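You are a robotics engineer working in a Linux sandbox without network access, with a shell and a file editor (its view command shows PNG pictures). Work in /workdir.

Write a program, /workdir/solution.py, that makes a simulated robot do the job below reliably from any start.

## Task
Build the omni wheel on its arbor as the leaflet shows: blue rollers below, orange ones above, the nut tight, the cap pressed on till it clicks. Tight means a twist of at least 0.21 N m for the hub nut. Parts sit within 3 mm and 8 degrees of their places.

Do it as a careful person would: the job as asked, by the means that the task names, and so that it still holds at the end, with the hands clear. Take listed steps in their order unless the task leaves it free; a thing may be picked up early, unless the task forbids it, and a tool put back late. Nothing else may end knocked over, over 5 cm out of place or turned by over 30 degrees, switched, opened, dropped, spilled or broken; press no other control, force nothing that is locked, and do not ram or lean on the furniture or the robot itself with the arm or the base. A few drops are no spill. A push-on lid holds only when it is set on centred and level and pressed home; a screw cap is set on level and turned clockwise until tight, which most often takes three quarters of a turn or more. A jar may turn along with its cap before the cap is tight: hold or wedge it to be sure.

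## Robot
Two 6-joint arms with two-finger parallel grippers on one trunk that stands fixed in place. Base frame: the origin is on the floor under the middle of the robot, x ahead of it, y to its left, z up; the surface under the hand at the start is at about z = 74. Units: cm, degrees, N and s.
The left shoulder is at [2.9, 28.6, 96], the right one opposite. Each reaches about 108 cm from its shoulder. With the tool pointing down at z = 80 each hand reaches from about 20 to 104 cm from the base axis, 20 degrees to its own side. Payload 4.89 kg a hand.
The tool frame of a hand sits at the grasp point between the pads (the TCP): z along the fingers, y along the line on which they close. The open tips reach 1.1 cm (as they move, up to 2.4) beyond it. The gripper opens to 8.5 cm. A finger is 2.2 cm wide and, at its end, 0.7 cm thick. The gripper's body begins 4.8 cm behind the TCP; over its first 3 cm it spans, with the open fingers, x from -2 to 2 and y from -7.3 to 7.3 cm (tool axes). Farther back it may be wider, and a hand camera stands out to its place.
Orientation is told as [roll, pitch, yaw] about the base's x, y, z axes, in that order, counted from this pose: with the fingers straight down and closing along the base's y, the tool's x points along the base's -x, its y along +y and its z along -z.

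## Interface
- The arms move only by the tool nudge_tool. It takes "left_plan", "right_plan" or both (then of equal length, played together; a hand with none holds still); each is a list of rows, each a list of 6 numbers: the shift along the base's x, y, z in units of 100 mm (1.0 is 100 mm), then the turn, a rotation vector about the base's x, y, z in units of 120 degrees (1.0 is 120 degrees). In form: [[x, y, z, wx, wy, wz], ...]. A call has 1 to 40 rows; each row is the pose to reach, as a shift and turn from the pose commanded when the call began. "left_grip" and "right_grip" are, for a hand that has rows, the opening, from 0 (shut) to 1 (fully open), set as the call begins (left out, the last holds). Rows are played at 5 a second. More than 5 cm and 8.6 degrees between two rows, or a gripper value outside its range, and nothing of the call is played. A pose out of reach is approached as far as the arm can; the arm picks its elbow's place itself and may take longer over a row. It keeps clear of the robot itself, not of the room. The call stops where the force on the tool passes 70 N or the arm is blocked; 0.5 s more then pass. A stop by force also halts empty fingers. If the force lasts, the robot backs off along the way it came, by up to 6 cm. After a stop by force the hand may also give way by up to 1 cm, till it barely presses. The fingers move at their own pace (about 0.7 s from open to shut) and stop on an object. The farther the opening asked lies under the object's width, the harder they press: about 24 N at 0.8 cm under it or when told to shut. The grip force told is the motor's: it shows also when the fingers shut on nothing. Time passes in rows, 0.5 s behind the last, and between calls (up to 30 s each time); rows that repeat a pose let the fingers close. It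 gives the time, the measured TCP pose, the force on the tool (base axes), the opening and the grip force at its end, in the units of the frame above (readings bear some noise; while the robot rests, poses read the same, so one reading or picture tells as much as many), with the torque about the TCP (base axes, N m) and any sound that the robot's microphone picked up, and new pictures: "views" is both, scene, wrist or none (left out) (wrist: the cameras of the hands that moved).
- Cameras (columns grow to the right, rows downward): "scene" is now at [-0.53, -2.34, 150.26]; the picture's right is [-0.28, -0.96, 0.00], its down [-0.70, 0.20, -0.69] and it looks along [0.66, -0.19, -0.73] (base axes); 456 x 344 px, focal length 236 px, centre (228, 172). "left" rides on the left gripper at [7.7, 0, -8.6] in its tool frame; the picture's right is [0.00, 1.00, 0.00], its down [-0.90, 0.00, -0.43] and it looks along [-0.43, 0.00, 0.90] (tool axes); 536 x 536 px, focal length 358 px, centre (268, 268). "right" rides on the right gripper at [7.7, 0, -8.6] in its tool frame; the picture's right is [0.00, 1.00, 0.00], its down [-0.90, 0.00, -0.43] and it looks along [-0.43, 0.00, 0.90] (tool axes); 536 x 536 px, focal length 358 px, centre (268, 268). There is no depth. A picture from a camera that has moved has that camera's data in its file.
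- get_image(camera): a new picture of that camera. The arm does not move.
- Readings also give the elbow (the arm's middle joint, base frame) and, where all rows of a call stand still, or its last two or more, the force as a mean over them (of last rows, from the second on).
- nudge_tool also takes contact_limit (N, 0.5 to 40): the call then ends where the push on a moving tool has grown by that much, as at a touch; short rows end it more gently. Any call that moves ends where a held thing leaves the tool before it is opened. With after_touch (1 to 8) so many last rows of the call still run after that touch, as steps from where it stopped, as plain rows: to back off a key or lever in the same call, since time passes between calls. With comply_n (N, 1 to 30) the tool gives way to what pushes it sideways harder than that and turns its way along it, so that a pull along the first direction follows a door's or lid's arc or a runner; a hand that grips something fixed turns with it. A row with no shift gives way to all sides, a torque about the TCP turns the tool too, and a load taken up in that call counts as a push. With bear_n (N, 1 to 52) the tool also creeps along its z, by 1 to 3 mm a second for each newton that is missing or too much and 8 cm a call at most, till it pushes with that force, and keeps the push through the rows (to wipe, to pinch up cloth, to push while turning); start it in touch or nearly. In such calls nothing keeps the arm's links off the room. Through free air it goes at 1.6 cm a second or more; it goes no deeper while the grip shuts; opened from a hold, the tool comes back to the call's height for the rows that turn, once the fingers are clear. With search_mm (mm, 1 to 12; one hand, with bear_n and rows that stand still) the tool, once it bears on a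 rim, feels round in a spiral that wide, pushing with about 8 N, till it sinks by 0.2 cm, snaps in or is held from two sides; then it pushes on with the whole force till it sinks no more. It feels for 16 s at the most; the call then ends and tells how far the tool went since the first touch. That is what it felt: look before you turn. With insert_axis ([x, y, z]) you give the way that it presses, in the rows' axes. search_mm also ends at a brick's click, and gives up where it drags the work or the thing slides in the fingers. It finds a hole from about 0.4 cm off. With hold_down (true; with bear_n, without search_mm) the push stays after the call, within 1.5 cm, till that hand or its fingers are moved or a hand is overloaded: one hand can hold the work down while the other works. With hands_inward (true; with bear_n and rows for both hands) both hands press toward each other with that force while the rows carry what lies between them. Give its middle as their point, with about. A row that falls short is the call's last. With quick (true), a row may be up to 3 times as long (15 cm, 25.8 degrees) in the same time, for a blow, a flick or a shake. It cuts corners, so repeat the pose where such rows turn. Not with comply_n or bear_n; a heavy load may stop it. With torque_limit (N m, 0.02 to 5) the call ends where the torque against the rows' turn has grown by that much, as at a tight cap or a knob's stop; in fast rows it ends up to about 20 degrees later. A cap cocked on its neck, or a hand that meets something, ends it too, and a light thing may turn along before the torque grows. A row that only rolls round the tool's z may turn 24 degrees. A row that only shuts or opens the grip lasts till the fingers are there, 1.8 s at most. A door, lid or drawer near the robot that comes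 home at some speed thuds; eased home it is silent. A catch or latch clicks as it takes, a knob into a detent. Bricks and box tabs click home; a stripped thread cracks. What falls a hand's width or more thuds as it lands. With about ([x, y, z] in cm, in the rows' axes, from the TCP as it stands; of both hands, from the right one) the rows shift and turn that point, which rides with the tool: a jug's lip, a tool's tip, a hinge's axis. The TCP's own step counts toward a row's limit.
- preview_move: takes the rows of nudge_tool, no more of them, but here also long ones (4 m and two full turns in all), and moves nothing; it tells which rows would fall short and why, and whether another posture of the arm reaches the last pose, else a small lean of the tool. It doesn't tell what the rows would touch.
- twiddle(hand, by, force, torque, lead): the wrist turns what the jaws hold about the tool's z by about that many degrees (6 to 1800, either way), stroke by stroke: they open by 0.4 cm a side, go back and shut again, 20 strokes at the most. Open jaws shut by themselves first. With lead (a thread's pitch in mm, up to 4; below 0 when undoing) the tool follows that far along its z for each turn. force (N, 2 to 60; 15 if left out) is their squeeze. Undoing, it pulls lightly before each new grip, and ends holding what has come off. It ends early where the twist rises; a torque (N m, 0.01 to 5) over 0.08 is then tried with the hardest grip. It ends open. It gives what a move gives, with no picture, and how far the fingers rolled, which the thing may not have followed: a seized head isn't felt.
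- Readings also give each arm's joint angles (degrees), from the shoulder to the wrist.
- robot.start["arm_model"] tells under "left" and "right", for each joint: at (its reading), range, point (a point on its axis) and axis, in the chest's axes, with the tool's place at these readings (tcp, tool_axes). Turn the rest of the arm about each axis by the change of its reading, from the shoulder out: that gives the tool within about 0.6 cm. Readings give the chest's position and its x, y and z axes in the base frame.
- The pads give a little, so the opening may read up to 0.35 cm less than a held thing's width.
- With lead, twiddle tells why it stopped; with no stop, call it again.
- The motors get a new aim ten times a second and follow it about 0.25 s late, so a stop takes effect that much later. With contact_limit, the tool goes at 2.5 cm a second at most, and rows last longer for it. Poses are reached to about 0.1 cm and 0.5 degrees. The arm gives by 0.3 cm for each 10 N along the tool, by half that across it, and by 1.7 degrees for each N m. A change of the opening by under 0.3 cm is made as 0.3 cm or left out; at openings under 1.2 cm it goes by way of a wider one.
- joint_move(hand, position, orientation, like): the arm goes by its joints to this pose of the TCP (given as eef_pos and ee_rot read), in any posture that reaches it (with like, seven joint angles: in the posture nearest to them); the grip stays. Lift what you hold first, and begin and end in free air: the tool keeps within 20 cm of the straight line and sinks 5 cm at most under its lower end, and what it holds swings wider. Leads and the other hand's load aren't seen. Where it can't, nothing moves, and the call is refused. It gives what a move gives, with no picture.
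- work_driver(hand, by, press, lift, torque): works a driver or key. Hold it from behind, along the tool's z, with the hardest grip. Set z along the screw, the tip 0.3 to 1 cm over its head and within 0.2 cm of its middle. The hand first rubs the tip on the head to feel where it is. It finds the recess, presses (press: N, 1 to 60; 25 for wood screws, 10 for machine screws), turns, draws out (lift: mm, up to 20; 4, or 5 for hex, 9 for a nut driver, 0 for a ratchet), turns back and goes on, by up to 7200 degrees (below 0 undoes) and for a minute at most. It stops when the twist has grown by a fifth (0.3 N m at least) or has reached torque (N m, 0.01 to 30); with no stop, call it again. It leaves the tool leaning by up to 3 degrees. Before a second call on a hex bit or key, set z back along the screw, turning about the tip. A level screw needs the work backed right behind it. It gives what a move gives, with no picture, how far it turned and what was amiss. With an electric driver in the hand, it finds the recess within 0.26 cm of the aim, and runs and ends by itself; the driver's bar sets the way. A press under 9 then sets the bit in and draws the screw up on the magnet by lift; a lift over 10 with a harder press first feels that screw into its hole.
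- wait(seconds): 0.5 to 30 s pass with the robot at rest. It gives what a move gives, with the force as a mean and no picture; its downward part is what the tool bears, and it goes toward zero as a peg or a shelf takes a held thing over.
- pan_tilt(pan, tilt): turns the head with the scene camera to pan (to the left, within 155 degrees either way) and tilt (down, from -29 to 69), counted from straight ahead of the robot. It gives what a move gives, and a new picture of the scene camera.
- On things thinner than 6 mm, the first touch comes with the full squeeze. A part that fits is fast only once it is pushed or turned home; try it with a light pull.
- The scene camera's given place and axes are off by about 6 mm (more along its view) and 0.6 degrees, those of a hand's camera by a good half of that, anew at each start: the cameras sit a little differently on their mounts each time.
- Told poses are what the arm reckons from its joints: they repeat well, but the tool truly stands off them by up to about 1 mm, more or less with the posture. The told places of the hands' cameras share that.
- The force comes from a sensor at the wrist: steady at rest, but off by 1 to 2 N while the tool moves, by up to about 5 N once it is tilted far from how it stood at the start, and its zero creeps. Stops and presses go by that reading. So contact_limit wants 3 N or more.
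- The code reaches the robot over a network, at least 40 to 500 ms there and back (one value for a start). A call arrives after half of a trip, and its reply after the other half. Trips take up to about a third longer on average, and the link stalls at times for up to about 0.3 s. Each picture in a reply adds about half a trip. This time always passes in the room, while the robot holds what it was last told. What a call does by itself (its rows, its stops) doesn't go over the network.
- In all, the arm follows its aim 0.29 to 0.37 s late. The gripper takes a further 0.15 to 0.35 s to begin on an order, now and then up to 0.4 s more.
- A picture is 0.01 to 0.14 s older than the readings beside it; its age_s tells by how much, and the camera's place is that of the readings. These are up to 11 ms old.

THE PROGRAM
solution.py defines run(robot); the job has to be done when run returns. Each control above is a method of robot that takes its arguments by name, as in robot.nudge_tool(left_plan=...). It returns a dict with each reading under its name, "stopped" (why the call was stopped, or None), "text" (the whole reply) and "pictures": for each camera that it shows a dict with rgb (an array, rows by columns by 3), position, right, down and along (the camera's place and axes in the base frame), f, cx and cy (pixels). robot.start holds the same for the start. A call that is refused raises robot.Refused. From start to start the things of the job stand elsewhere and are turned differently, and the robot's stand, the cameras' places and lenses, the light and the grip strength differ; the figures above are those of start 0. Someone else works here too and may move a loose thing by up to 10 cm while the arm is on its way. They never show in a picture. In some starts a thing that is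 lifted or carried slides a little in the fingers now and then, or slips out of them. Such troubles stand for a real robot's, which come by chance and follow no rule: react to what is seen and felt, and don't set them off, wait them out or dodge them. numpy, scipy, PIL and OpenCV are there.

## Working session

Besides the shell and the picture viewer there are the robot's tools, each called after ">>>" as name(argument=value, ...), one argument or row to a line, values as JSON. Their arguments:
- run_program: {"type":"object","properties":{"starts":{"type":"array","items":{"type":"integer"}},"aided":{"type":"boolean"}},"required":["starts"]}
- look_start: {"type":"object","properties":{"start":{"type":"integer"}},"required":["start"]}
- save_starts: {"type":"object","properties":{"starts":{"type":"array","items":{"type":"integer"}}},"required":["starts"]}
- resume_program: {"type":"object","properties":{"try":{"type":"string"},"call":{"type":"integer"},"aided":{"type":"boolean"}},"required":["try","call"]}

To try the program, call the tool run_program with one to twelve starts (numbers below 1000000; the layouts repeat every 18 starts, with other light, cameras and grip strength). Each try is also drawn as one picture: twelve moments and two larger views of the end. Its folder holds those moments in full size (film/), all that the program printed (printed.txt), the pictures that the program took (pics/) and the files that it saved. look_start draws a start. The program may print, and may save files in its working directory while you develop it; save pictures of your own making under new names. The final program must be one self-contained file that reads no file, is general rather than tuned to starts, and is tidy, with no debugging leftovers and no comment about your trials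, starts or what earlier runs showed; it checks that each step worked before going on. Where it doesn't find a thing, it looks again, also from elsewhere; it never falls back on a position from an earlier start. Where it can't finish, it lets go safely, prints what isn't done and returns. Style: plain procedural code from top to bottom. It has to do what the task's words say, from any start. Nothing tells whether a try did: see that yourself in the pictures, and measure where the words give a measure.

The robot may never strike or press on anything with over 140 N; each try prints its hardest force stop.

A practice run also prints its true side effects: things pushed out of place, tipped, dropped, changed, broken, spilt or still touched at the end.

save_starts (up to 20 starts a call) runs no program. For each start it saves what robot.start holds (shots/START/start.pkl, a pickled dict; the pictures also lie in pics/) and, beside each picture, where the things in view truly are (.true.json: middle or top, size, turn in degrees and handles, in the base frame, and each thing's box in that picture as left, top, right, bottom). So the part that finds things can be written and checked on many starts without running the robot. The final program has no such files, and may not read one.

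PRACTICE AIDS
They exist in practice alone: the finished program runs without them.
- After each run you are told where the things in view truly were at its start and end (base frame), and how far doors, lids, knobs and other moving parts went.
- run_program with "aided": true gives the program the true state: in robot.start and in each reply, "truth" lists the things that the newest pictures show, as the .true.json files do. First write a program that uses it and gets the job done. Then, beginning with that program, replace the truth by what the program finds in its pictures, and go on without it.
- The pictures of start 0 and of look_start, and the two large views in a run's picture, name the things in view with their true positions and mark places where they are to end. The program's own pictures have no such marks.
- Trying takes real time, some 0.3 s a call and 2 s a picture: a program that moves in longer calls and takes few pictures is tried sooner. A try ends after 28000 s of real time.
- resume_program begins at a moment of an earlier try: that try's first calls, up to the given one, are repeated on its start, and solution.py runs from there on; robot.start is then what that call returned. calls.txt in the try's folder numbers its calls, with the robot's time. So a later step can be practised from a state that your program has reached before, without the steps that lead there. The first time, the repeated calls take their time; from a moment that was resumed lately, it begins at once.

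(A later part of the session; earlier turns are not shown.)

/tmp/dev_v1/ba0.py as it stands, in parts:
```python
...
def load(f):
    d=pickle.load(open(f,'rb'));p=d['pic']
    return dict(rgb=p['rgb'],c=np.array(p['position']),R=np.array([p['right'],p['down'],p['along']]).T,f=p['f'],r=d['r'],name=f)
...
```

>>> run_program(
  starts=[81,82,83,84,85,86,87,88,89,90,91,92],
)

```text
start 81: the program ran to its end; ended at 378 s after 186 calls; force stops 0; side effects: omni blue on the floor; picture: runs/031_start81/film.png
truly, at the start (base frame, cm): middle carrier middle [71.8, 2.6, 75.2], turned -117.0 degrees; wheel cover middle [71.1, -35.6, 75.0], turned -74.0 degrees; blue roller middle [63.8, 13.7, 75.2], turned 130.0 degrees; blue roller middle [51.8, 13.7, 75.2], turned 49.0 degrees; blue roller middle [57.0, -7.8, 75.7], turned 1.0 degrees; blue roller middle [52.2, -38.3, 75.2], turned 169.0 degrees; blue roller middle [50.8, -0.8, 75.2], turned -122.0 degrees; orange roller middle [51.0, -14.1, 75.2], turned 85.0 degrees; orange roller middle [55.1, -21.2, 75.4], turned -174.0 degrees; orange roller middle [49.3, -32.9, 75.2], turned -162.0 degrees; orange roller middle [58.0, -16.2, 75.4], turned 96.0 degrees; orange roller middle [64.5, -16.6, 75.2], turned 96.0 degrees; hub washer middle [51.0, -7.5, 75.5], turned -90.0 degrees; hub nut middle [49.2, 6.6, 74.7], turned 142.0 degrees; hub cap middle [72.6, -25.2, 74.9], turned 26.0 degrees; blade fuse middle [63.5, 30.0, 75.9], turned -90.0 degrees
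truly, at the end (base frame, cm): middle carrier middle [71.8, 2.6, 75.2], turned -117.0 degrees; wheel cover middle [76.4, -32.8, 75.0], turned -73.0 degrees; blue roller middle [69.1, -10.2, 77.8], turned -162.0 degrees; blue roller middle [66.0, -14.5, 77.8], turned -90.0 degrees; blue roller middle [69.1, -18.8, 77.8], turned 162.0 degrees; orange roller middle [51.0, -14.1, 75.2], turned 85.0 degrees; orange roller middle [55.1, -21.2, 75.4], turned -174.0 degrees; orange roller middle [49.3, -32.9, 75.2], turned -162.0 degrees; orange roller middle [58.0, -16.2, 75.4], turned 96.0 degrees; orange roller middle [64.5, -16.6, 75.2], turned 96.0 degrees; hub washer middle [51.0, -7.5, 75.5], turned -90.0 degrees; hub nut middle [49.2, 6.6, 74.7], turned 142.0 degrees; hub cap middle [72.6, -25.2, 74.9], turned 26.0 degrees; processor module middle [63.0, 36.5, 75.8], turned -90.0 degrees; plug-in relay middle [70.5, 36.5, 76.1], turned -90.0 degrees; network module middle [56.5, 36.5, 75.8], turned -90.0 degrees
The blue roller has slid in the fingers.
The blue roller has slipped out of the fingers.
Not finished: no loose blue roller was found. Still to be fitted: blue roller, carrier, orange roller, cover, washer, nut, cap.

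start 82: the program ran to its end; ended at 1110 s after 427 calls; force stops 0; side effects: none; picture: runs/031_start82/film.png
truly, at the start (base frame, cm): middle carrier middle [84.4, 5.4, 75.2], turned -83.0 degrees; wheel cover middle [79.4, -38.0, 75.0], turned 95.0 degrees; blue roller middle [68.1, 11.9, 75.2], turned 36.0 degrees; blue roller middle [74.3, -1.5, 75.2], turned -68.0 degrees; blue roller middle [61.6, -0.3, 75.2], turned -156.0 degrees; blue roller middle [68.2, 0.6, 75.7], turned -13.0 degrees; blue roller middle [74.2, 11.0, 75.2], turned -177.0 degrees; orange roller middle [63.2, -12.7, 75.2], turned -21.0 degrees; orange roller middle [75.0, -26.3, 75.2], turned -77.0 degrees; orange roller middle [60.8, -29.6, 75.2], turned -161.0 degrees; orange roller middle [89.8, -38.2, 75.2], turned 140.0 degrees; orange roller middle [59.2, -23.0, 75.2], turned 153.0 degrees; hub washer middle [61.0, -7.5, 75.5], turned -90.0 degrees; hub nut middle [80.2, -27.1, 74.7], turned 24.0 degrees; hub cap middle [70.2, -14.9, 74.9], turned -175.0 degrees; blade fuse middle [73.5, 30.0, 75.9], turned -90.0 degrees
truly, at the end (base frame, cm): middle carrier middle [80.5, -14.5, 79.3], turned -89.0 degrees; wheel cover middle [80.6, -14.4, 81.1], turned 127.0 degrees; blue roller middle [79.2, -18.8, 77.8], turned -17.0 degrees; blue roller middle [76.0, -14.6, 77.8], turned 91.0 degrees; blue roller middle [79.1, -10.3, 77.8], turned -161.0 degrees; blue roller middle [84.2, -17.1, 77.8], turned 55.0 degrees; blue roller middle [84.1, -11.8, 77.8], turned 127.0 degrees; orange roller middle [76.8, -12.0, 79.9], turned 55.0 degrees; orange roller middle [81.9, -10.3, 79.9], turned -17.0 degrees; orange roller middle [81.9, -18.8, 79.9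], turned -161.0 degrees; orange roller middle [77.0, -17.3, 79.9], turned 127.0 degrees; orange roller middle [85.0, -14.4, 79.9], turned -89.0 degrees; hub washer middle [80.5, -14.5, 82.0], turned -87.0 degrees; hub nut middle [80.5, -14.5, 82.7], turned -12.0 degrees; hub cap middle [80.5, -14.5, 84.1], turned 96.0 degrees; lower carrier middle [80.6, -14.5, 80.1], turned -89.0 degrees
The nut has slipped out of the fingers.
The wheel is built: the nut is tight and the cap has clicked on.

start 83: the program ran to its end; ended at 973 s after 383 calls; force stops 0; side effects: none; picture: runs/031_start83/film.png
truly, at the start (base frame, cm): middle carrier middle [83.7, 8.2, 75.2], turned -56.0 degrees; wheel cover middle [84.5, -36.3, 75.0], turned 73.0 degrees; blue roller middle [88.9, -23.7, 75.2], turned 122.0 degrees; blue roller middle [80.8, -25.7, 75.2], turned -78.0 degrees; blue roller middle [61.0, -25.4, 75.2], turned -162.0 degrees; blue roller middle [86.0, -3.0, 75.2], turned -169.0 degrees; blue roller middle [63.5, 8.8, 75.2], turned -99.0 degrees; orange roller middle [61.5, -38.0, 75.2], turned -160.0 degrees; orange roller middle [73.7, -29.7, 75.2], turned -143.0 degrees; orange roller middle [60.7, -12.1, 75.2], turned 9.0 degrees; orange roller middle [59.5, -18.9, 75.2], turned -87.0 degrees; orange roller middle [61.0, -31.4, 75.2], turned -81.0 degrees; hub washer middle [61.0, -7.5, 75.5], turned -90.0 degrees; hub nut middle [90.4, -13.9, 74.7], turned 145.0 degrees; hub cap middle [57.1, -30.1, 74.9], turned -63.0 degrees; blade fuse middle [73.5, 30.0, 75.9], turned -90.0 degrees
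truly, at the end (base frame, cm): middle carrier middle [80.5, -14.5, 79.3], turned -89.0 degrees; wheel cover middle [80.6, -14.6, 81.1], turned 55.0 degrees; blue roller middle [76.0, -14.6, 77.8], turned 91.0 degrees; blue roller middle [84.1, -17.1, 77.8], turned 55.0 degrees; orange roller middle [81.8, -10.2, 79.9], turned 163.0 degrees; orange roller middle [81.9, -18.8, 79.9], turned -162.0 degrees; orange roller middle [76.9, -17.2, 79.9], turned -53.0 degrees; orange roller middle [76.9, -11.9, 79.9], turned 55.0 degrees; orange roller middle [85.0, -14.5, 79.9], turned -89.0 degrees; hub washer middle [80.5, -14.6, 82.0], turned -91.0 degrees; hub nut middle [80.5, -14.5, 82.7], turned 153.0 degrees; hub cap middle [80.5, -14.5, 84.1], turned -63.0 degrees; lower carrier middle [80.6, -14.5, 80.1], turned -89.0 degrees; leaflet middle [105.2, -24.0, 87.3], turned -92.0 degrees; network module middle [66.5, 36.5, 75.8], turned -90.0 degrees; cooling fan middle [63.5, 53.5, 77.0], turned -90.0 degrees
The orange roller has slipped out of the fingers.
The wheel is built: the nut is tight and the cap has clicked on.

start 84: the program ran to its end; ended at 1098 s after 382 calls; force stops 0; side effects: none; picture: runs/031_start84/film.png
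truly, at the start (base frame, cm): middle carrier middle [80.6, 7.5, 75.2], turned 179.0 degrees; wheel cover middle [84.8, -41.7, 75.0], turned -164.0 degrees; blue roller middle [69.6, -25.1, 75.7], turned -63.0 degrees; blue roller middle [64.1, 2.5, 75.2], turned -147.0 degrees; blue roller middle [60.6, -5.3, 75.2], turned 47.0 degrees; blue roller middle [63.6, -21.3, 75.2], turned 123.0 degrees; blue roller middle [56.7, -24.5, 75.2], turned 131.0 degrees; orange roller middle [59.5, -41.0, 75.2], turned -175.0 degrees; orange roller middle [82.3, -7.3, 75.2], turned 123.0 degrees; orange roller middle [74.5, -44.4, 75.2], turned -68.0 degrees; orange roller middle [60.6, -30.9, 75.2], turned -91.0 degrees; orange roller middle [66.4, -52.8, 75.0], turned -7.0 degrees; hub washer middle [61.0, -12.5, 75.5], turned -90.0 degrees; hub nut middle [61.8, 4.2, 74.7], turned -143.0 degrees; hub cap middle [86.1, -28.8, 74.9], turned -4.0 degrees; lower carrier middle [80.6, -19.5, 80.1], turned -90.0 degrees
truly, at the end (base frame, cm): middle carrier middle [80.5, -19.5, 79.3], turned -161.0 degrees; wheel cover middle [80.5, -19.4, 81.1], turned -161.0 degrees; blue roller middle [79.2, -23.8, 77.8], turned -17.0 degrees; blue roller middle [84.2, -22.1, 77.8], turned -125.0 degrees; blue roller middle [84.0, -16.7, 77.8], turned -53.0 degrees; blue roller middle [76.0, -19.6, 77.8], turned -89.0 degrees; orange roller middle [81.8, -15.2, 79.9], turned 163.0 degrees; orange roller middle [76.9, -16.9, 79.9], turned -125.0 degrees; orange roller middle [81.9, -23.7, 79.9], turned 19.0 degrees; orange roller middle [76.9, -22.1, 79.9], turned 127.0 degrees; orange roller middle [85.0, -19.3, 79.9], turned -89.0 degrees; hub washer middle [80.4, -19.5, 82.0],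 turned -89.0 degrees; hub nut middle [80.5, -19.5, 82.7], turned -111.0 degrees; hub cap middle [80.5, -19.5, 84.1], turned -3.0 degrees; lower carrier middle [80.6, -19.5, 80.1], turned -89.0 degrees; leaflet middle [107.8, -14.0, 87.3], turned -101.0 degrees
The cap has slid in the fingers.
The wheel is built: the nut is tight and the cap has clicked on.

start 85: the program ran to its end; ended at 1048 s after 412 calls; force stops 0; side effects: none; picture: runs/031_start85/film.png
truly, at the start (base frame, cm): middle carrier middle [86.5, 10.4, 75.2], turned 98.0 degrees; wheel cover middle [83.5, -27.6, 75.0], turned -107.0 degrees; blue roller middle [65.7, -13.8, 75.2], turned 150.0 degrees; blue roller middle [61.1, 6.5, 75.2], turned -158.0 degrees; blue roller middle [68.2, 11.9, 75.2], turned -42.0 degrees; blue roller middle [62.4, -38.3, 75.2], turned 33.0 degrees; orange roller middle [60.7, 0.5, 75.2], turned 137.0 degrees; orange roller middle [84.0, -39.6, 75.2], turned 51.0 degrees; orange roller middle [60.9, -25.7, 75.2], turned 43.0 degrees; orange roller middle [59.5, -16.2, 75.2], turned -81.0 degrees; orange roller middle [76.6, -40.7, 75.2], turned -60.0 degrees; hub washer middle [61.0, -7.5, 75.5], turned -90.0 degrees; hub nut middle [88.0, -16.7, 74.7], turned -175.0 degrees; blade fuse middle [73.5, 30.0, 75.9], turned -90.0 degrees; blade fuse middle [80.5, 30.0, 75.9], turned -90.0 degrees; network module middle [66.5, 36.5, 75.8], turned -90.0 degrees
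truly, at the end (base frame, cm): middle carrier middle [80.5, -14.5, 79.3], turned 126.0 degrees; wheel cover middle [80.4, -14.5, 81.1], turned -90.0 degrees; blue roller middle [76.0, -14.5, 77.8], turned -90.0 degrees; blue roller middle [79.1, -18.8, 77.8], turned -18.0 degrees; orange roller middle [76.8, -11.9, 79.9], turned -126.0 degrees; orange roller middle [76.9, -17.2, 79.9], turned -54.0 degrees; orange roller middle [81.9, -10.2, 79.9], turned -18.0 degrees; orange roller middle [85.0, -14.4, 79.9], turned -90.0 degrees; orange roller middle [81.9, -18.8, 79.9], turned 18.0 degrees; hub washer middle [80.5, -14.5, 82.0], turned -90.0 degrees; hub nut middle [80.5, -14.5, 82.7], turned -159.0 degrees; hub cap middle [80.5, -14.5, 84.1], turned 66.0 degrees; lower carrier middle [80.6, -14.5, 80.1], turned -90.0 degrees; network module middle [66.5, 36.5, 75.8], turned -90.0 degrees; processor module middle [73.0, 36.5, 75.8], turned -90.0 degrees; cooling fan middle [63.5, 53.5, 77.0], turned -90.0 degrees
The blue roller could not be taken where it was seen last.
The carrier has slipped out of the fingers.
The nut could not be taken where it was seen last.
The wheel is built: the nut is tight and the cap has clicked on.

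start 86: the program ran to its end; ended at 906 s after 321 calls; force stops 0; side effects: none; picture: runs/031_start86/film.png
truly, at the start (base frame, cm): middle carrier middle [70.4, 8.2, 75.2], turned 45.0 degrees; wheel cover middle [72.5, -41.8, 75.0], turned -86.0 degrees; blue roller middle [51.4, 2.8, 75.2], turned 147.0 degrees; blue roller middle [71.9, -3.4, 75.2], turned 164.0 degrees; blue roller middle [79.8, -4.1, 75.2], turned 17.0 degrees; blue roller middle [66.3, -6.4, 75.2], turned 65.0 degrees; blue roller middle [68.1, -32.9, 75.2], turned 161.0 degrees; orange roller middle [50.7, -6.4, 75.2], turned 39.0 degrees; orange roller middle [78.4, -10.5, 75.2], turned 87.0 degrees; orange roller middle [72.8, -8.8, 75.2], turned 30.0 degrees; orange roller middle [80.3, -20.9, 75.2], turned -99.0 degrees; orange roller middle [52.1, -22.0, 75.2], turned -170.0 degrees; hub washer middle [51.0, -12.5, 75.5], turned -90.0 degrees; hub nut middle [77.4, -31.8, 74.7], turned 138.0 degrees; hub cap middle [50.4, -34.8, 74.9], turned -8.0 degrees; blade fuse middle [63.5, 25.0, 75.9], turned -90.0 degrees
truly, at the end (base frame, cm): middle carrier middle [70.5, -19.5, 79.3], turned 56.0 degrees; wheel cover middle [70.4, -19.5, 81.1], turned -88.0 degrees; blue roller middle [69.2, -23.8, 77.8], turned 164.0 degrees; blue roller middle [74.1, -16.8, 77.8], turned 128.0 degrees; blue roller middle [69.0, -15.2, 77.8], turned 20.0 degrees; blue roller middle [74.2, -22.1, 77.8], turned 55.0 degrees; blue roller middle [66.0, -19.6, 77.8], turned -88.0 degrees; orange roller middle [66.9, -22.2, 79.9], turned -53.0 degrees; orange roller middle [72.0, -23.7, 79.9], turned 20.0 degrees; orange roller middle [66.8, -16.9, 79.9], turned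 55.0 degrees; orange roller middle [74.9, -19.3, 79.9], turned -88.0 degrees; orange roller middle [71.8, -15.2, 79.9], turned 163.0 degrees; hub washer middle [70.5, -19.5, 82.0], turned -89.0 degrees; hub nut middle [70.5, -19.5, 82.7], turned 120.0 degrees; hub cap middle [70.5, -19.5, 84.2], turned -9.0 degrees; lower carrier middle [70.6, -19.5, 80.1], turned -88.0 degrees
The wheel is built: the nut is tight and the cap has clicked on.

start 87: the program ran to its end; ended at 977 s after 357 calls; force stops 0; side effects: none; picture: runs/031_start87/film.png
truly, at the start (base frame, cm): middle carrier middle [81.3, 4.7, 75.2], turned -5.0 degrees; wheel cover middle [73.8, -42.9, 75.0], turned 77.0 degrees; blue roller middle [51.8, -0.1, 75.2], turned -130.0 degrees; blue roller middle [53.6, -26.5, 75.2], turned -104.0 degrees; blue roller middle [55.4, -31.6, 75.4], turned -164.0 degrees; blue roller middle [60.9, -40.0, 75.7], turned 175.0 degrees; blue roller middle [51.6, -10.0, 75.2], turned -133.0 degrees; orange roller middle [63.3, -47.0, 75.2], turned -51.0 degrees; orange roller middle [66.1, -11.2, 75.2], turned -87.0 degrees; orange roller middle [66.1, -53.9, 75.1], turned 118.0 degrees; orange roller middle [50.4, -43.3, 75.2], turned 151.0 degrees; orange roller middle [52.5, -49.5, 75.2], turned -106.0 degrees; hub washer middle [51.0, -17.5, 75.5], turned -90.0 degrees; hub nut middle [51.1, -21.2, 74.7], turned -173.0 degrees; blade fuse middle [63.5, 20.0, 75.9], turned -90.0 degrees; blade fuse middle [70.5, 20.0, 75.9], turned -90.0 degrees
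truly, at the end (base frame, cm): middle carrier middle [70.5, -24.5, 79.3], turned -16.0 degrees; wheel cover middle [70.6, -24.5, 81.1], turned 56.0 degrees; blue roller middle [69.0, -20.2, 77.8], turned -161.0 degrees; blue roller middle [66.0, -24.7, 77.8], turned 92.0 degrees; blue roller middle [74.0, -21.7, 77.8], turned 128.0 degrees; orange roller middle [75.0, -24.3, 79.9], turned -89.0 degrees; orange roller middle [67.0, -27.2, 79.9], turned -52.0 degrees; orange roller middle [72.0, -28.7, 79.9], turned -160.0 degrees; orange roller middle [71.8, -20.2, 79.9], turned 164.0 degrees; orange roller middle [66.8, -22.0, 79.9], turned -125.0 degrees; hub washer middle [70.5, -24.5, 82.0], turned -26.0 degrees; hub nut middle [70.5, -24.5, 82.7], turned -94.0 degrees; hub cap middle [70.5, -24.5, 84.1], turned 78.0 degrees; lower carrier middle [70.6, -24.5, 80.1], turned -88.0 degrees; cooling fan middle [53.5, 43.5, 77.0], turned -90.0 degrees; leaflet middle [97.4, -25.2, 87.3], turned -101.0 degrees
The wheel is built: the nut is tight and the cap has clicked on.

start 88: the program ran to its end; ended at 942 s after 369 calls; force stops 0; side effects: none; picture: runs/031_start88/film.png
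truly, at the start (base frame, cm): middle carrier middle [75.2, -0.4, 75.2], turned 31.0 degrees; wheel cover middle [74.1, -30.5, 75.0], turned -19.0 degrees; blue roller middle [49.2, -16.1, 75.2], turned -23.0 degrees; blue roller middle [64.7, 8.8, 75.2], turned -99.0 degrees; blue roller middle [74.3, 12.5, 75.2], turned -22.0 degrees; blue roller middle [64.5, -0.7, 75.2], turned -96.0 degrees; blue roller middle [59.8, -13.2, 75.2], turned -169.0 degrees; orange roller middle [53.9, -36.4, 75.2], turned 140.0 degrees; orange roller middle [52.7, 4.8, 75.2], turned 141.0 degrees; orange roller middle [65.8, -41.2, 75.2], turned -141.0 degrees; orange roller middle [56.5, -43.3, 75.2], turned 39.0 degrees; orange roller middle [58.7, -22.0, 75.7], turned -90.0 degrees; hub washer middle [51.0, -7.5, 75.5], turned -90.0 degrees; hub nut middle [48.8, -26.4, 74.7], turned -175.0 degrees; hub cap middle [48.4, -1.9, 74.9], turned -170.0 degrees; blade fuse middle [63.5, 30.0, 75.9], turned -90.0 degrees
truly, at the end (base frame, cm): middle carrier middle [70.5, -14.4, 79.3], turned 55.0 degrees; wheel cover middle [70.5, -14.6, 81.1], turned -17.0 degrees; blue roller middle [69.2, -18.7, 77.8], turned 163.0 degrees; blue roller middle [74.0, -11.7, 77.8], turned -53.0 degrees; blue roller middle [66.0, -14.5, 77.8], turned -89.0 degrees; blue roller middle [74.2, -17.0, 77.8], turned -125.0 degrees; orange roller middle [72.0, -18.7, 79.9], turned -161.0 degrees; orange roller middle [66.9, -11.8, 79.9], turned -125.0 degrees; orange roller middle [71.8, -10.2, 79.9], turned 163.0 degrees; orange roller middle [67.0, -17.2, 79.9], turned -53.0 degrees; orange roller middle [75.0, -14.3, 79.9], turned -89.0 degrees; hub washer middle [70.5, -14.4, 82.0], turned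 -89.0 degrees; hub nut middle [70.5, -14.5, 82.7], turned 159.0 degrees; hub cap middle [70.5, -14.5, 84.1], turned -170.0 degrees; lower carrier middle [70.6, -14.5, 80.1], turned -89.0 degrees; leaflet middle [97.9, -11.0, 87.3], turned -86.0 degrees
The wheel is built: the nut is tight and the cap has clicked on.

start 89: the program ran to its end; ended at 914 s after 321 calls; force stops 0; side effects: none; picture: runs/031_start89/film.png
truly, at the start (base frame, cm): middle carrier middle [88.2, 8.7, 75.2], turned 75.0 degrees; wheel cover middle [74.7, -40.8, 75.0], turned -51.0 degrees; blue roller middle [56.2, -25.5, 75.2], turned 155.0 degrees; blue roller middle [72.7, 6.7, 75.2], turned -64.0 degrees; blue roller middle [73.9, -2.9, 75.2], turned -62.0 degrees; blue roller middle [54.6, 4.3, 75.2], turned 148.0 degrees; orange roller middle [68.0, -19.8, 75.2], turned -31.0 degrees; orange roller middle [83.5, -1.7, 75.2], turned -53.0 degrees; orange roller middle [83.1, -29.2, 75.2], turned -86.0 degrees; orange roller middle [70.7, -28.2, 75.2], turned -2.0 degrees; orange roller middle [56.2, -43.8, 75.2], turned 45.0 degrees; hub washer middle [56.0, -12.5, 75.5], turned -90.0 degrees; hub nut middle [71.1, -9.8, 74.7], turned 101.0 degrees; hub cap middle [55.7, -30.4, 74.9], turned 103.0 degrees; blade fuse middle [68.5, 25.0, 75.9], turned -90.0 degrees; network module middle [61.5, 31.5, 75.8], turned -90.0 degrees
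truly, at the end (base frame, cm): middle carrier middle [75.5, -19.5, 79.3], turned 54.0 degrees; wheel cover middle [75.5, -19.6, 81.1], turned -18.0 degrees; blue roller middle [79.1, -22.1, 77.8], turned 55.0 degrees; blue roller middle [74.2, -23.8, 77.8], turned -17.0 degrees; blue roller middle [71.0, -19.6, 77.8], turned 91.0 degrees; orange roller middle [80.0, -19.5, 79.9], turned -89.0 degrees; orange roller middle [71.8, -16.9, 79.9], turned 55.0 degrees; orange roller middle [71.9, -22.2, 79.9], turned -53.0 degrees; orange roller middle [77.0, -23.7, 79.9], turned 18.0 degrees; orange roller middle [76.8, -15.2, 79.9], turned -17.0 degrees; hub washer middle [75.4, -19.5, 82.0], turned -89.0 degrees; hub nut middle [75.5, -19.5, 82.7], turned 108.0 degrees; hub cap middle [75.5, -19.5, 84.1], turned 100.0 degrees; lower carrier middle [75.6, -19.5, 80.1], turned -89.0 degrees; cooling fan middle [58.5, 48.5, 77.0], turned -90.0 degrees; leaflet middle [99.3, -24.6, 87.3], turned -92.0 degrees
The wheel is built: the nut is tight and the cap has clicked on.

start 90: the program ran to its end; ended at 898 s after 353 calls; force stops 0; side effects: none; picture: runs/031_start90/film.png
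truly, at the start (base frame, cm): middle carrier middle [81.4, -0.4, 75.2], turned 121.0 degrees; wheel cover middle [83.0, -37.3, 75.0], turned -131.0 degrees; blue roller middle [62.7, -12.7, 75.2], turned 166.0 degrees; blue roller middle [89.7, -16.1, 75.2], turned -9.0 degrees; blue roller middle [69.0, -1.0, 75.9], turned 0.0 degrees; blue roller middle [62.0, 7.4, 75.2], turned -153.0 degrees; blue roller middle [86.7, -26.5, 75.2], turned -12.0 degrees; orange roller middle [61.1, 1.5, 75.2], turned -115.0 degrees; orange roller middle [59.1, -33.4, 75.2], turned 90.0 degrees; orange roller middle [70.8, -13.4, 75.2], turned 4.0 degrees; orange roller middle [61.8, -40.0, 75.2], turned -112.0 degrees; orange roller middle [69.7, -17.3, 75.7], turned 177.0 degrees; hub washer middle [61.0, -7.5, 75.5], turned -90.0 degrees; hub nut middle [57.3, -9.3, 74.7], turned 85.0 degrees; hub cap middle [61.1, -18.0, 74.9], turned 113.0 degrees; blade fuse middle [73.5, 30.0, 75.9], turned -90.0 degrees
truly, at the end (base frame, cm): middle carrier middle [80.5, -14.5, 79.3], turned 128.0 degrees; wheel cover middle [80.5, -14.4, 81.1], turned -160.0 degrees; blue roller middle [79.0, -10.3, 77.8], turned 20.0 degrees; blue roller middle [84.0, -11.7, 77.8], turned -52.0 degrees; blue roller middle [76.0, -14.6, 77.8], turned 92.0 degrees; orange roller middle [81.8, -10.1, 79.9], turned 164.0 degrees; orange roller middle [77.0, -17.2, 79.9], turned -52.0 degrees; orange roller middle [85.0, -14.2, 79.9], turned -88.0 degrees; orange roller middle [76.8, -11.9, 79.9], turned -124.0 degrees; orange roller middle [82.0, -18.7, 79.9], turned -160.0 degrees; hub washer middle [80.5, -14.4, 82.0], turned -89.0 degrees; hub nut middle [80.5, -14.5, 82.7], turned 48.0 degrees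; hub cap middle [80.5, -14.5, 84.1], turned 112.0 degrees; lower carrier middle [80.6, -14.5, 80.1], turned -88.0 degrees; network module middle [66.5, 36.5, 75.8], turned -90.0 degrees; cooling fan middle [63.5, 53.5, 77.0], turned -90.0 degrees
The blue roller could not be taken where it was seen last.
The wheel is built: the nut is tight and the cap has clicked on.

start 91: the program ran to its end; ended at 929 s after 362 calls; force stops 0; side effects: none; picture: runs/031_start91/film.png
truly, at the start (base frame, cm): middle carrier middle [83.1, -9.5, 75.2], turned -32.0 degrees; wheel cover middle [85.2, -49.7, 75.0], turned 179.0 degrees; blue roller middle [79.6, 1.8, 75.2], turned 34.0 degrees; blue roller middle [58.7, -10.3, 75.2], turned 97.0 degrees; blue roller middle [89.0, -34.7, 75.2], turned 138.0 degrees; blue roller middle [78.9, -34.9, 75.2], turned -172.0 degrees; blue roller middle [66.8, -53.1, 75.2], turned 137.0 degrees; orange roller middle [61.7, -23.8, 75.2], turned 146.0 degrees; orange roller middle [61.2, -33.2, 75.2], turned 111.0 degrees; orange roller middle [68.6, -28.3, 75.7], turned 144.0 degrees; orange roller middle [62.1, -47.1, 75.2], turned -37.0 degrees; orange roller middle [60.4, -41.6, 75.2], turned -2.0 degrees; hub washer middle [61.0, -17.5, 75.5], turned -90.0 degrees; hub cap middle [76.2, -41.4, 74.9], turned -105.0 degrees; blade fuse middle [73.5, 20.0, 75.9], turned -90.0 degrees; network module middle [66.5, 26.5, 75.8], turned -90.0 degrees
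truly, at the end (base frame, cm): middle carrier middle [80.5, -24.5, 79.3], turned -18.0 degrees; wheel cover middle [80.5, -24.4, 81.1], turned -162.0 degrees; blue roller middle [84.1, -21.8, 77.8], turned -54.0 degrees; blue roller middle [79.1, -28.7, 77.8], turned 162.0 degrees; blue roller middle [79.1, -20.2, 77.8], turned -161.0 degrees; blue roller middle [76.0, -24.5, 77.8], turned 90.0 degrees; orange roller middle [76.8, -21.9, 79.9], turned -126.0 degrees; orange roller middle [81.9, -28.7, 79.9], turned -162.0 degrees; orange roller middle [85.0, -24.5, 79.9], turned -90.0 degrees; orange roller middle [76.8, -27.1, 79.9], turned -54.0 degrees; orange roller middle [81.9, -20.2, 79.9], turned -18.0 degrees; hub washer middle [80.5, -24.5, 82.0], turned -90.0 degrees; hub nut middle [80.5, -24.5, 82.7], turned -21.0 degrees; hub cap middle [80.5, -24.5, 84.1], turned -105.0 degrees; lower carrier middle [80.6, -24.5, 80.1], turned -89.0 degrees; cooling fan middle [63.5, 43.5, 77.0], turned -90.0 degrees
The orange roller could not be taken where it was seen last.
The wheel is built: the nut is tight and the cap has clicked on.

start 92: the program ran to its end; ended at 647 s after 316 calls; force stops 0; side effects: omni orange on the floor; picture: runs/031_start92/film.png
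truly, at the start (base frame, cm): middle carrier middle [87.8, 12.3, 75.2], turned 74.0 degrees; wheel cover middle [85.2, -37.1, 75.0], turned 17.0 degrees; blue roller middle [61.1, 3.7, 75.2], turned 159.0 degrees; blue roller middle [77.1, -23.8, 75.2], turned 17.0 degrees; blue roller middle [59.8, -26.7, 75.2], turned 39.0 degrees; blue roller middle [56.5, -36.7, 75.2], turned -123.0 degrees; blue roller middle [62.2, -14.1, 75.2], turned -100.0 degrees; orange roller middle [56.6, -2.0, 75.2], turned 102.0 degrees; orange roller middle [85.6, -1.3, 75.2], turned 173.0 degrees; orange roller middle [72.1, -44.3, 75.0], turned -10.0 degrees; orange roller middle [69.3, -11.8, 75.7], turned -41.0 degrees; orange roller middle [75.8, -38.1, 75.2], turned -96.0 degrees; hub washer middle [61.0, -7.5, 75.5], turned -90.0 degrees; hub nut middle [78.9, 1.5, 74.7], turned -41.0 degrees; hub cap middle [90.4, -23.3, 74.9], turned 134.0 degrees; blade fuse middle [73.5, 30.0, 75.9], turned -90.0 degrees
truly, at the end (base frame, cm): middle carrier middle [80.5, -14.6, 79.3], turned 55.0 degrees; wheel cover middle [85.2, -37.1, 75.0], turned 17.0 degrees; blue roller middle [79.1, -18.8, 77.8], turned -18.0 degrees; blue roller middle [84.1, -17.2, 77.8], turned 54.0 degrees; blue roller middle [76.0, -14.5, 77.8], turned -90.0 degrees; orange roller middle [42.5, 12.3, 1.0], turned -8.0 degrees; orange roller middle [81.8, -10.3, 79.9], turned 162.0 degrees; orange roller middle [76.9, -17.3, 79.9], turned -53.0 degrees; orange roller middle [81.8, -18.9, 79.9], turned 19.0 degrees; hub washer middle [61.0, -7.5, 75.5], turned -90.0 degrees; hub nut middle [78.9, 1.5, 74.7], turned -41.0 degrees; hub cap middle [90.4, -23.3, 74.9], turned 134.0 degrees; cooling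 fan middle [63.5, 53.5, 77.0], turned -90.0 degrees; network module middle [66.5, 36.5, 75.8], turned -90.0 degrees; lower carrier middle [80.6, -14.5, 80.1], turned -90.0 degrees; leaflet middle [105.5, -19.4, 87.3], turned -94.0 degrees
The blue roller could not be taken where it was seen last.
The blue roller has slipped out of the fingers.
Not finished: no loose orange roller was found. Still to be fitted: orange roller, cover, washer, nut, cap.
```

```bash
cd /workdir; ls runs/031_start81 runs/031_start81/film; ls runs/031_start81/pics | grep png | tr '\n' ' '; echo; ls runs/031_start92/pics | grep png | tr '\n' ' '; echo; awk '{printf "%s:%s%s ", $1,$2,($4=="get_image"?"i":"")}' runs/031_start81/calls.txt; cat runs/031_start81/pics/$(ls runs/031_start81/pics | grep json | tail -1)
```

```text
runs/031_start81:
calls.txt
film
film.png
pics
printed.txt
solution.py

runs/031_start81/film:
00_0s.png
01_20s.png
02_43s.png
03_65s.png
04_89s.png
05_107s.png
06_140s.png
07_170s.png
08_218s.png
09_260s.png
10_324s.png
11_378s.png
000_left.png 000_right.png 000_scene.png 005_right.png 007_right.png 009_right.png 012_right.png 014_right.png 016_right.png 019_right.png 021_right.png 024_right.png 026_right.png 029_right.png 032_right.png 034_right.png 037_right.png 040_right.png 042_right.png 048_right.png 050_right.png 059_right.png 061_right.png 067_right.png 076_right.png 078_right.png 083_right.png 085_right.png 093_right.png 096_right.png 100_right.png 103_right.png 110_right.png 113_right.png 117_right.png 125_right.png 127_right.png 132_right.png 134_right.png 141_right.png 143_right.png 148_right.png 150_right.png 157_right.png 159_right.png 164_right.png 171_right.png 173_right.png 178_right.png 180_right.png 183_right.png 185_right.png 187_right.png 189_right.png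 192_right.png 194_right.png 197_right.png 199_right.png 201_right.png 204_right.png 206_right.png 208_right.png 211_right.png 214_right.png 216_right.png 218_right.png 220_right.png 222_right.png 
000_left.png 000_right.png 000_scene.png 005_right.png 007_right.png 009_right.png 012_right.png 014_right.png 017_right.png 019_right.png 022_right.png 024_right.png 027_right.png 029_right.png 032_right.png 034_right.png 037_right.png 040_right.png 043_right.png 047_right.png 049_right.png 051_right.png 054_right.png 056_right.png 059_right.png 062_right.png 065_right.png 070_right.png 073_right.png 081_right.png 083_right.png 088_right.png 090_right.png 094_right.png 096_right.png 099_right.png 101_right.png 103_right.png 105_right.png 108_right.png 110_right.png 115_right.png 122_right.png 125_right.png 129_right.png 132_right.png 139_right.png 141_right.png 146_right.png 148_right.png 155_right.png 157_right.png 162_right.png 169_right.png 171_right.png 176_right.png 178_right.png 185_right.png 187_right.png 191_right.png 193_right.png 200_right.png 202_right.png 205_right.png 207_right.png 209_right.png 213_right.png 216_right.png 226_right.png 228_right.png 231_right.png 233_right.png 235_right.png 239_right.png 241_right.png 248_right.png 250_right.png 254_right.png 256_right.png 263_right.png 265_right.png 273_right.png 279_right.png 281_right.png 286_right.png 288_right.png 294_right.png 297_right.png 301_right.png 307_right.png 309_right.png 314_right.png 316_right.png 323_right.png 325_right.png 327_right.png 330_right.png 332_right.png 334_right.png 337_right.png 339_right.png 341_right.png 343_right.png 345_right.png 347_right.png 351_right.png 353_right.png 355_right.png 357_right.png 359_right.png 361_right.png 
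1:2.7 2:3.6 3:5.7 4:5.8i 5:8.0 6:8.1i 7:10.3 8:10.4i 9:12.4 10:12.5i 11:14.7 12:14.8i 13:17.1 14:17.2i 15:19.8 16:19.9i 17:21.9 18:22.1i 19:25.2 20:25.4i 21:28.5 22:28.6i 23:31.5 24:31.6i 25:37.0 26:37.1i 27:40.3 28:40.4i 29:43.2 30:43.3i 31:53.3 32:53.5i 33:58.0 34:58.2i 35:59.2 36:62.4 37:64.5 38:64.6i 39:69.0 40:69.1i 41:70.5 42:75.2 43:77.1 44:78.7 45:83.5 46:83.6i 47:88.4 48:88.5i 49:89.6 50:92.7 51:95.0 52:95.2i 53:100.8 54:105.4 55:107.2 56:108.7 57:113.5 58:113.6i 59:118.0 60:118.2i 61:119.3 62:122.4 63:124.7 64:124.8i 65:128.3 66:128.4i 67:132.6 68:137.6 69:139.6 70:141.1 71:145.9 72:146.0i 73:150.5 74:150.6i 75:151.7 76:154.8 77:157.1 78:157.2i 79:160.7 80:160.8i 81:162.2 82:166.7 83:168.7 84:170.4 85:175.2 86:175.3i 87:180.1 88:180.2i 89:182.5 90:185.8 91:188.1 92:188.3i 93:194.1 94:198.9 95:200.8 96:202.4 97:207.3 98:207.4i 99:211.8 100:211.9i 101:213.0 102:216.1 103:218.5 104:218.6i 105:223.9 106:224.0i 107:225.4 108:229.8 109:231.7 110:233.2 111:237.3 112:237.5i 113:241.9 114:242.1i 115:243.2 116:246.4 117:248.5 118:248.6i 119:253.7 120:253.8i 121:255.2 122:259.6 123:261.6 124:263.1 125:265.9 126:266.0i 127:270.4 128:270.6i 129:271.9 130:275.4 131:277.7 132:277.9i 133:285.2 134:289.8 135:291.7 136:293.4 137:296.2 138:296.4i 139:301.0 140:301.1i 141:302.2 142:305.3 143:307.6 144:307.8i 145:310.9 146:311.0i 147:312.6 148:315.1 149:315.2i 150:317.4 151:317.6i 152:319.8 153:319.9i 154:321.9 155:322.0i 156:324.3 157:324.4i 158:326.6 159:326.7i 160:332.7 161:336.4 162:336.5i 163:338.7 164:338.8i 165:341.0 166:341.1i 167:343.1 168:343.3i 169:345.4 170:345.6i 171:347.8 172:347.9i 173:353.9 174:360.4 175:360.6i 176:362.8 177:362.9i 178:365.1 179:365.2i 180:367.2 181:367.3i 182:369.5 183:369.6i 184:371.8 185:371.9i 186:378.1 {"position": [77.06, -26.07, 107.8], "right":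 [0.9405, -0.34, 0.001], "down": [-0.3073, -0.8488, 0.4304], "along": [-0.1455, -0.405, -0.9027], "f": 358.1, "cx": 268.0, "cy": 268.0, "age_s": 0.102}
```

View /workdir/runs/031_start81/film.png

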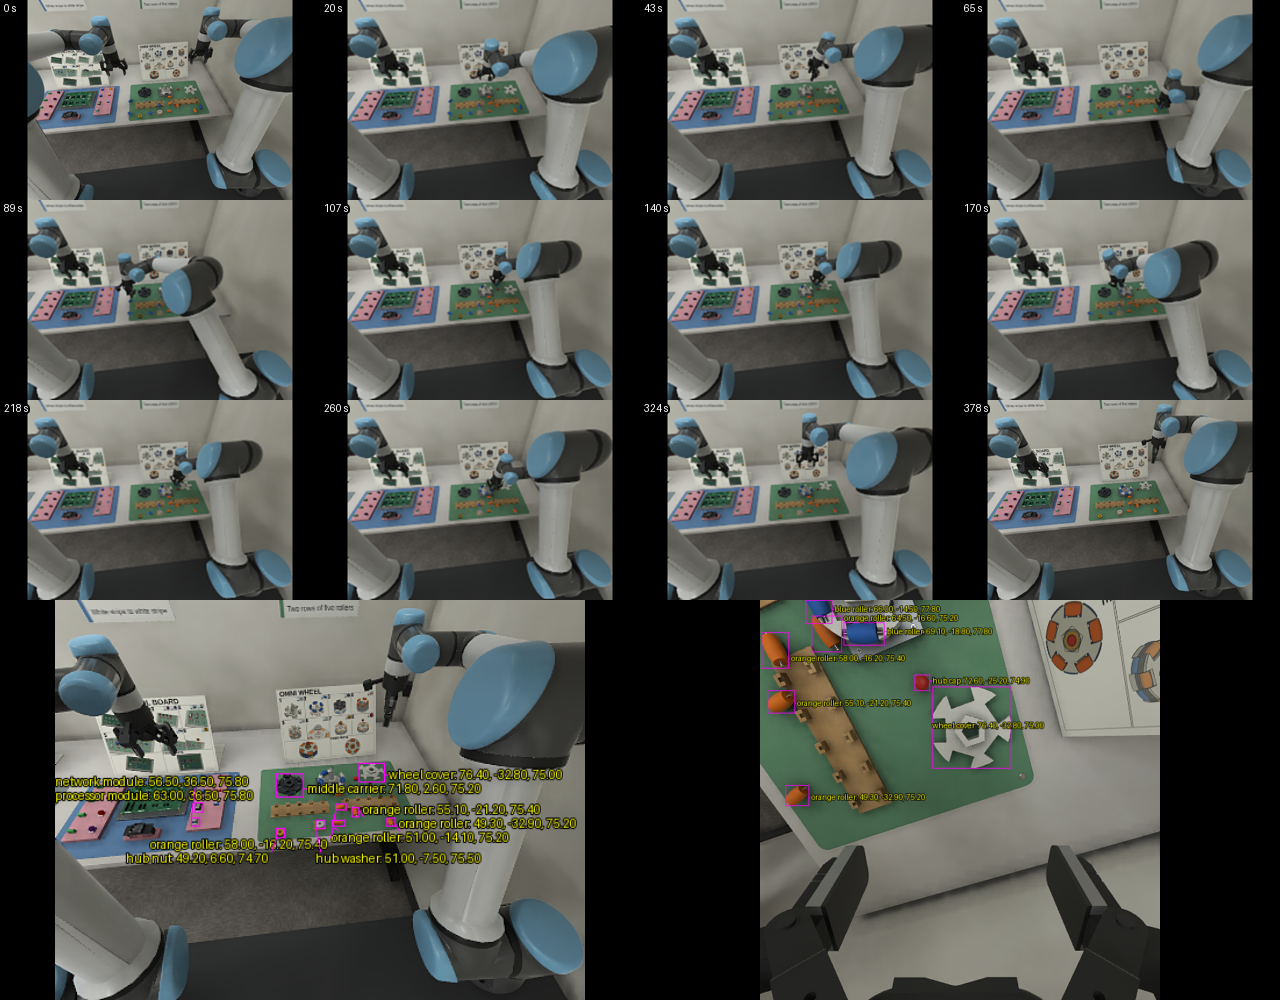

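```bash
cd /workdir; cat > dev/v3.py <<'EOF'
import sys,cv2,json,numpy as np
run=sys.argv[1];size=int(sys.argv[2]);cols=int(sys.argv[3]);ims=[]
for n in sys.argv[4:]:
    f='runs/%s/pics/%03d_right'%(run,int(n));im=cv2.imread(f+'.png');j=json.load(open(f+'.json'))
    im=cv2.resize(im,(size,size),interpolation=cv2.INTER_AREA);cv2.putText(im,n,(5,18),0,.6,(0,255,255),2);ims.append(im);print(n,j['position'],j['along'],j['right'])
while len(ims)%cols: ims.append(ims[0]*0)
cv2.imwrite('view/a.png',np.vstack([np.hstack(ims[i:i+cols]) for i in range(0,len(ims),cols)]))
EOF
python3 dev/v3.py 031_start81 400 4 157 159 164 171 173 178 180 183 185 187 189 192
```

```text
157 [50.35, -6.04, 98.89] [0.4126, -0.1124, -0.904] [0.2593, 0.9658, -0.0017]
159 [58.18, -0.04, 92.28] [-0.0752, -0.4323, -0.8986] [0.9966, -0.0016, -0.0826]
164 [57.8, -0.08, 86.87] [-0.0709, -0.4326, -0.8988] [0.9966, 0.0073, -0.0821]
171 [49.4, -7.5, 98.24] [0.1092, 0.4178, -0.9019] [-0.966, 0.2584, 0.0027]
173 [43.48, -0.95, 90.84] [0.4256, 0.0005, -0.9049] [-0.0016, 1.0, -0.0003]
178 [43.32, -1.0, 85.83] [0.4256, 0.0045, -0.9049] [-0.0102, 0.9999, 0.0002]
180 [56.38, -12.99, 97.76] [0.2895, 0.2552, -0.9226] [-0.4418, 0.8907, 0.1077]
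183 [45.74, -35.31, 107.79] [0.4309, 0.0034, -0.9024] [-0.0003, 1.0, 0.0036]
185 [45.78, -14.42, 107.87] [0.4297, -0.0005, -0.9029] [-0.001, 1.0, -0.0011]
187 [45.82, 6.37, 107.78] [0.4295, -0.0012, -0.903] [-0.0009, 1.0, -0.0017]
189 [63.88, 6.32, 107.81] [0.4297, -0.0009, -0.903] [-0.0009, 1.0, -0.0014]
192 [63.89, -14.48, 107.86] [0.4301, -0.0004, -0.9028] [-0.0007, 1.0, -0.0007]
```

View /workdir/view/a.png

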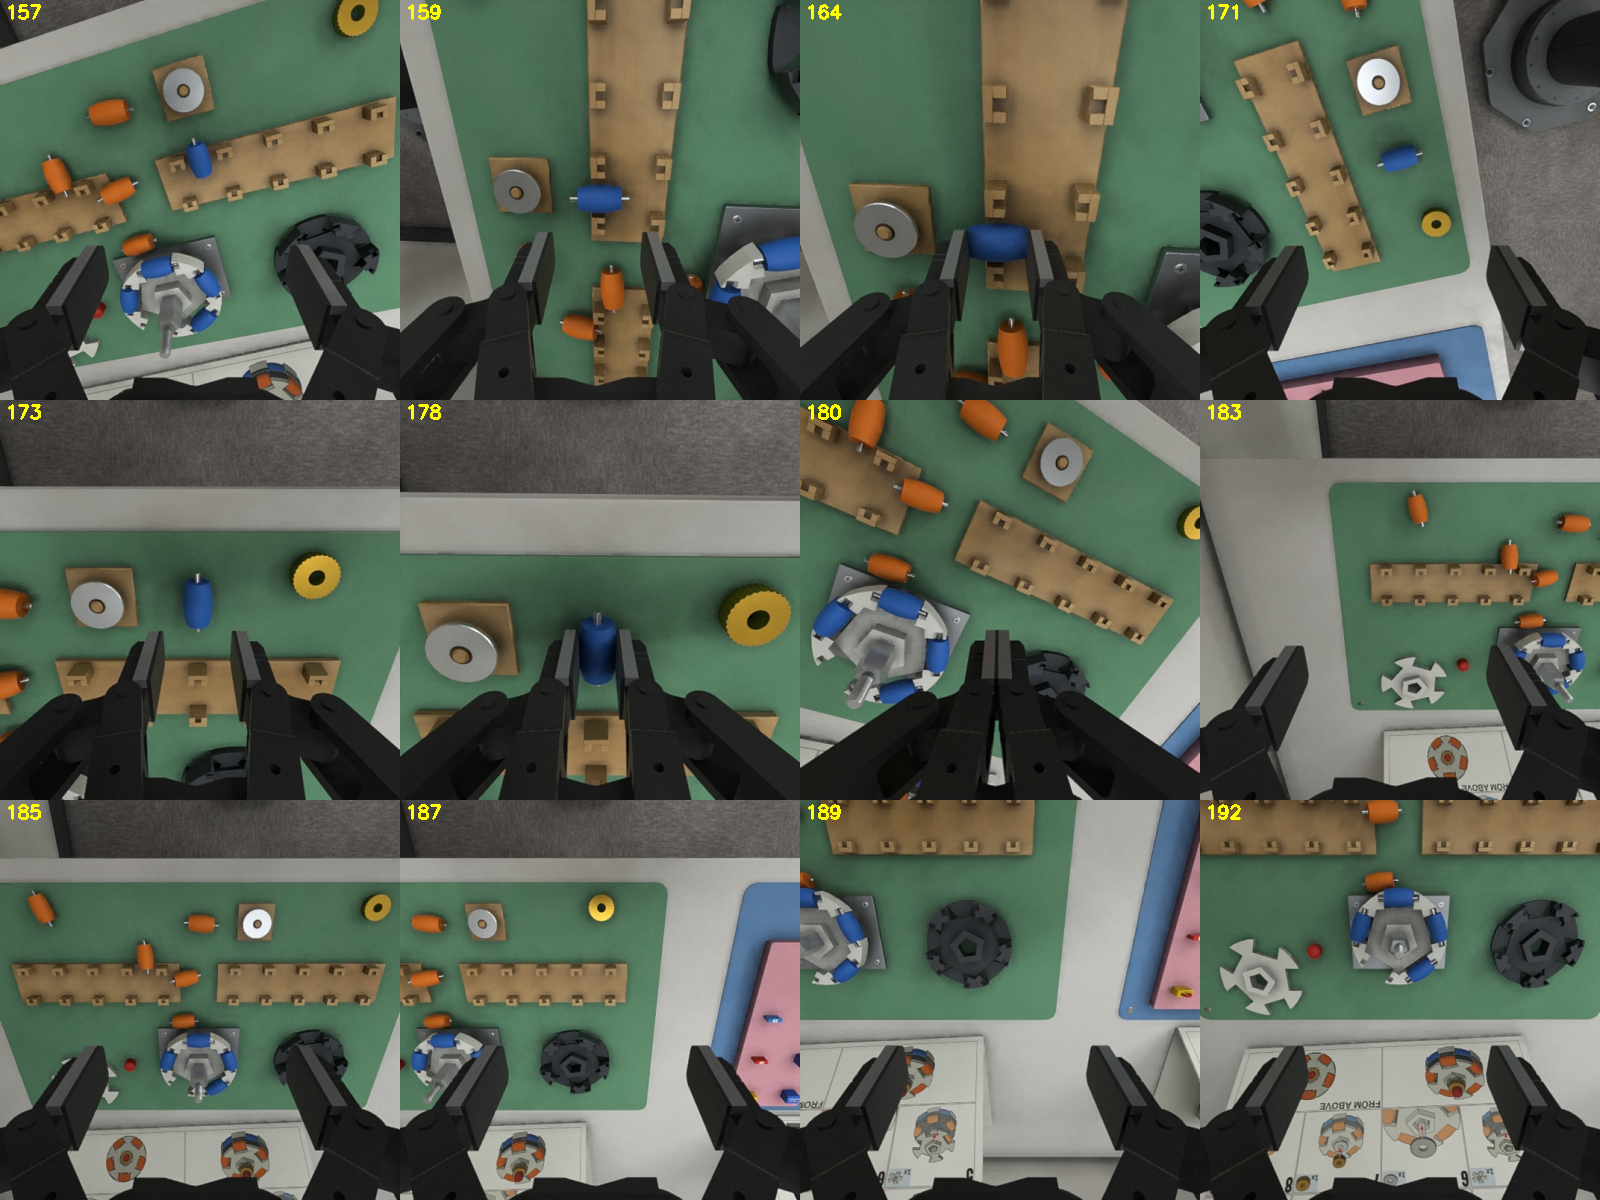

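```bash
cd /workdir; python3 dev/v3.py 031_start92 400 4 007 009 083 088 090 094 096 099 101 103 105 108 >/dev/null; cp view/a.png view/b.png; python3 dev/v3.py 031_start92 400 4 239 241 248 250 254 256 263 265 273 279 281 286 288 294 297 301 307 309 314 316 | cut -c1-40 | tr '\n' ' '
```

```text
239 [77.98, -0.32, 85.82] [0.4216, -0.05 241 [75.28, -5.64, 93.19] [0.336, -0.340 248 [68.97, -39.26, 98.32] [0.4211, 0.06 250 [74.81, -46.03, 90.68] [0.0435, 0.43 254 [74.82, -45.75, 85.79] [0.0448, 0.42 256 [70.12, -16.64, 93.18] [0.4288, 0.21 263 [69.18, -49.3, 98.16] [0.176, 0.3439 265 [63.99, -40.96, 90.08] [0.4469, -0.1 273 [65.54, -41.62, 86.07] [0.3352, -0.1 279 [59.27, -31.98, 98.25] [0.117, -0.41 281 [53.44, -38.44, 90.84] [0.4271, -0.0 286 [53.38, -38.37, 85.77] [0.4271, -0.0 288 [70.19, -12.61, 93.15] [0.4292, -0.2 294 [63.15, -9.0, 98.8] [0.3889, -0.1845 297 [64.36, -17.91, 92.41] [0.2668, 0.33 301 [63.96, -17.46, 87.1] [0.2925, 0.312 307 [59.44, -21.01, 98.22] [0.1084, 0.41 309 [53.52, -14.47, 90.83] [0.4257, -0.0 314 [53.19, -14.55, 85.8] [0.4332, -0.00 316 [75.21, -23.76, 93.19] [0.3446, 0.34 
```

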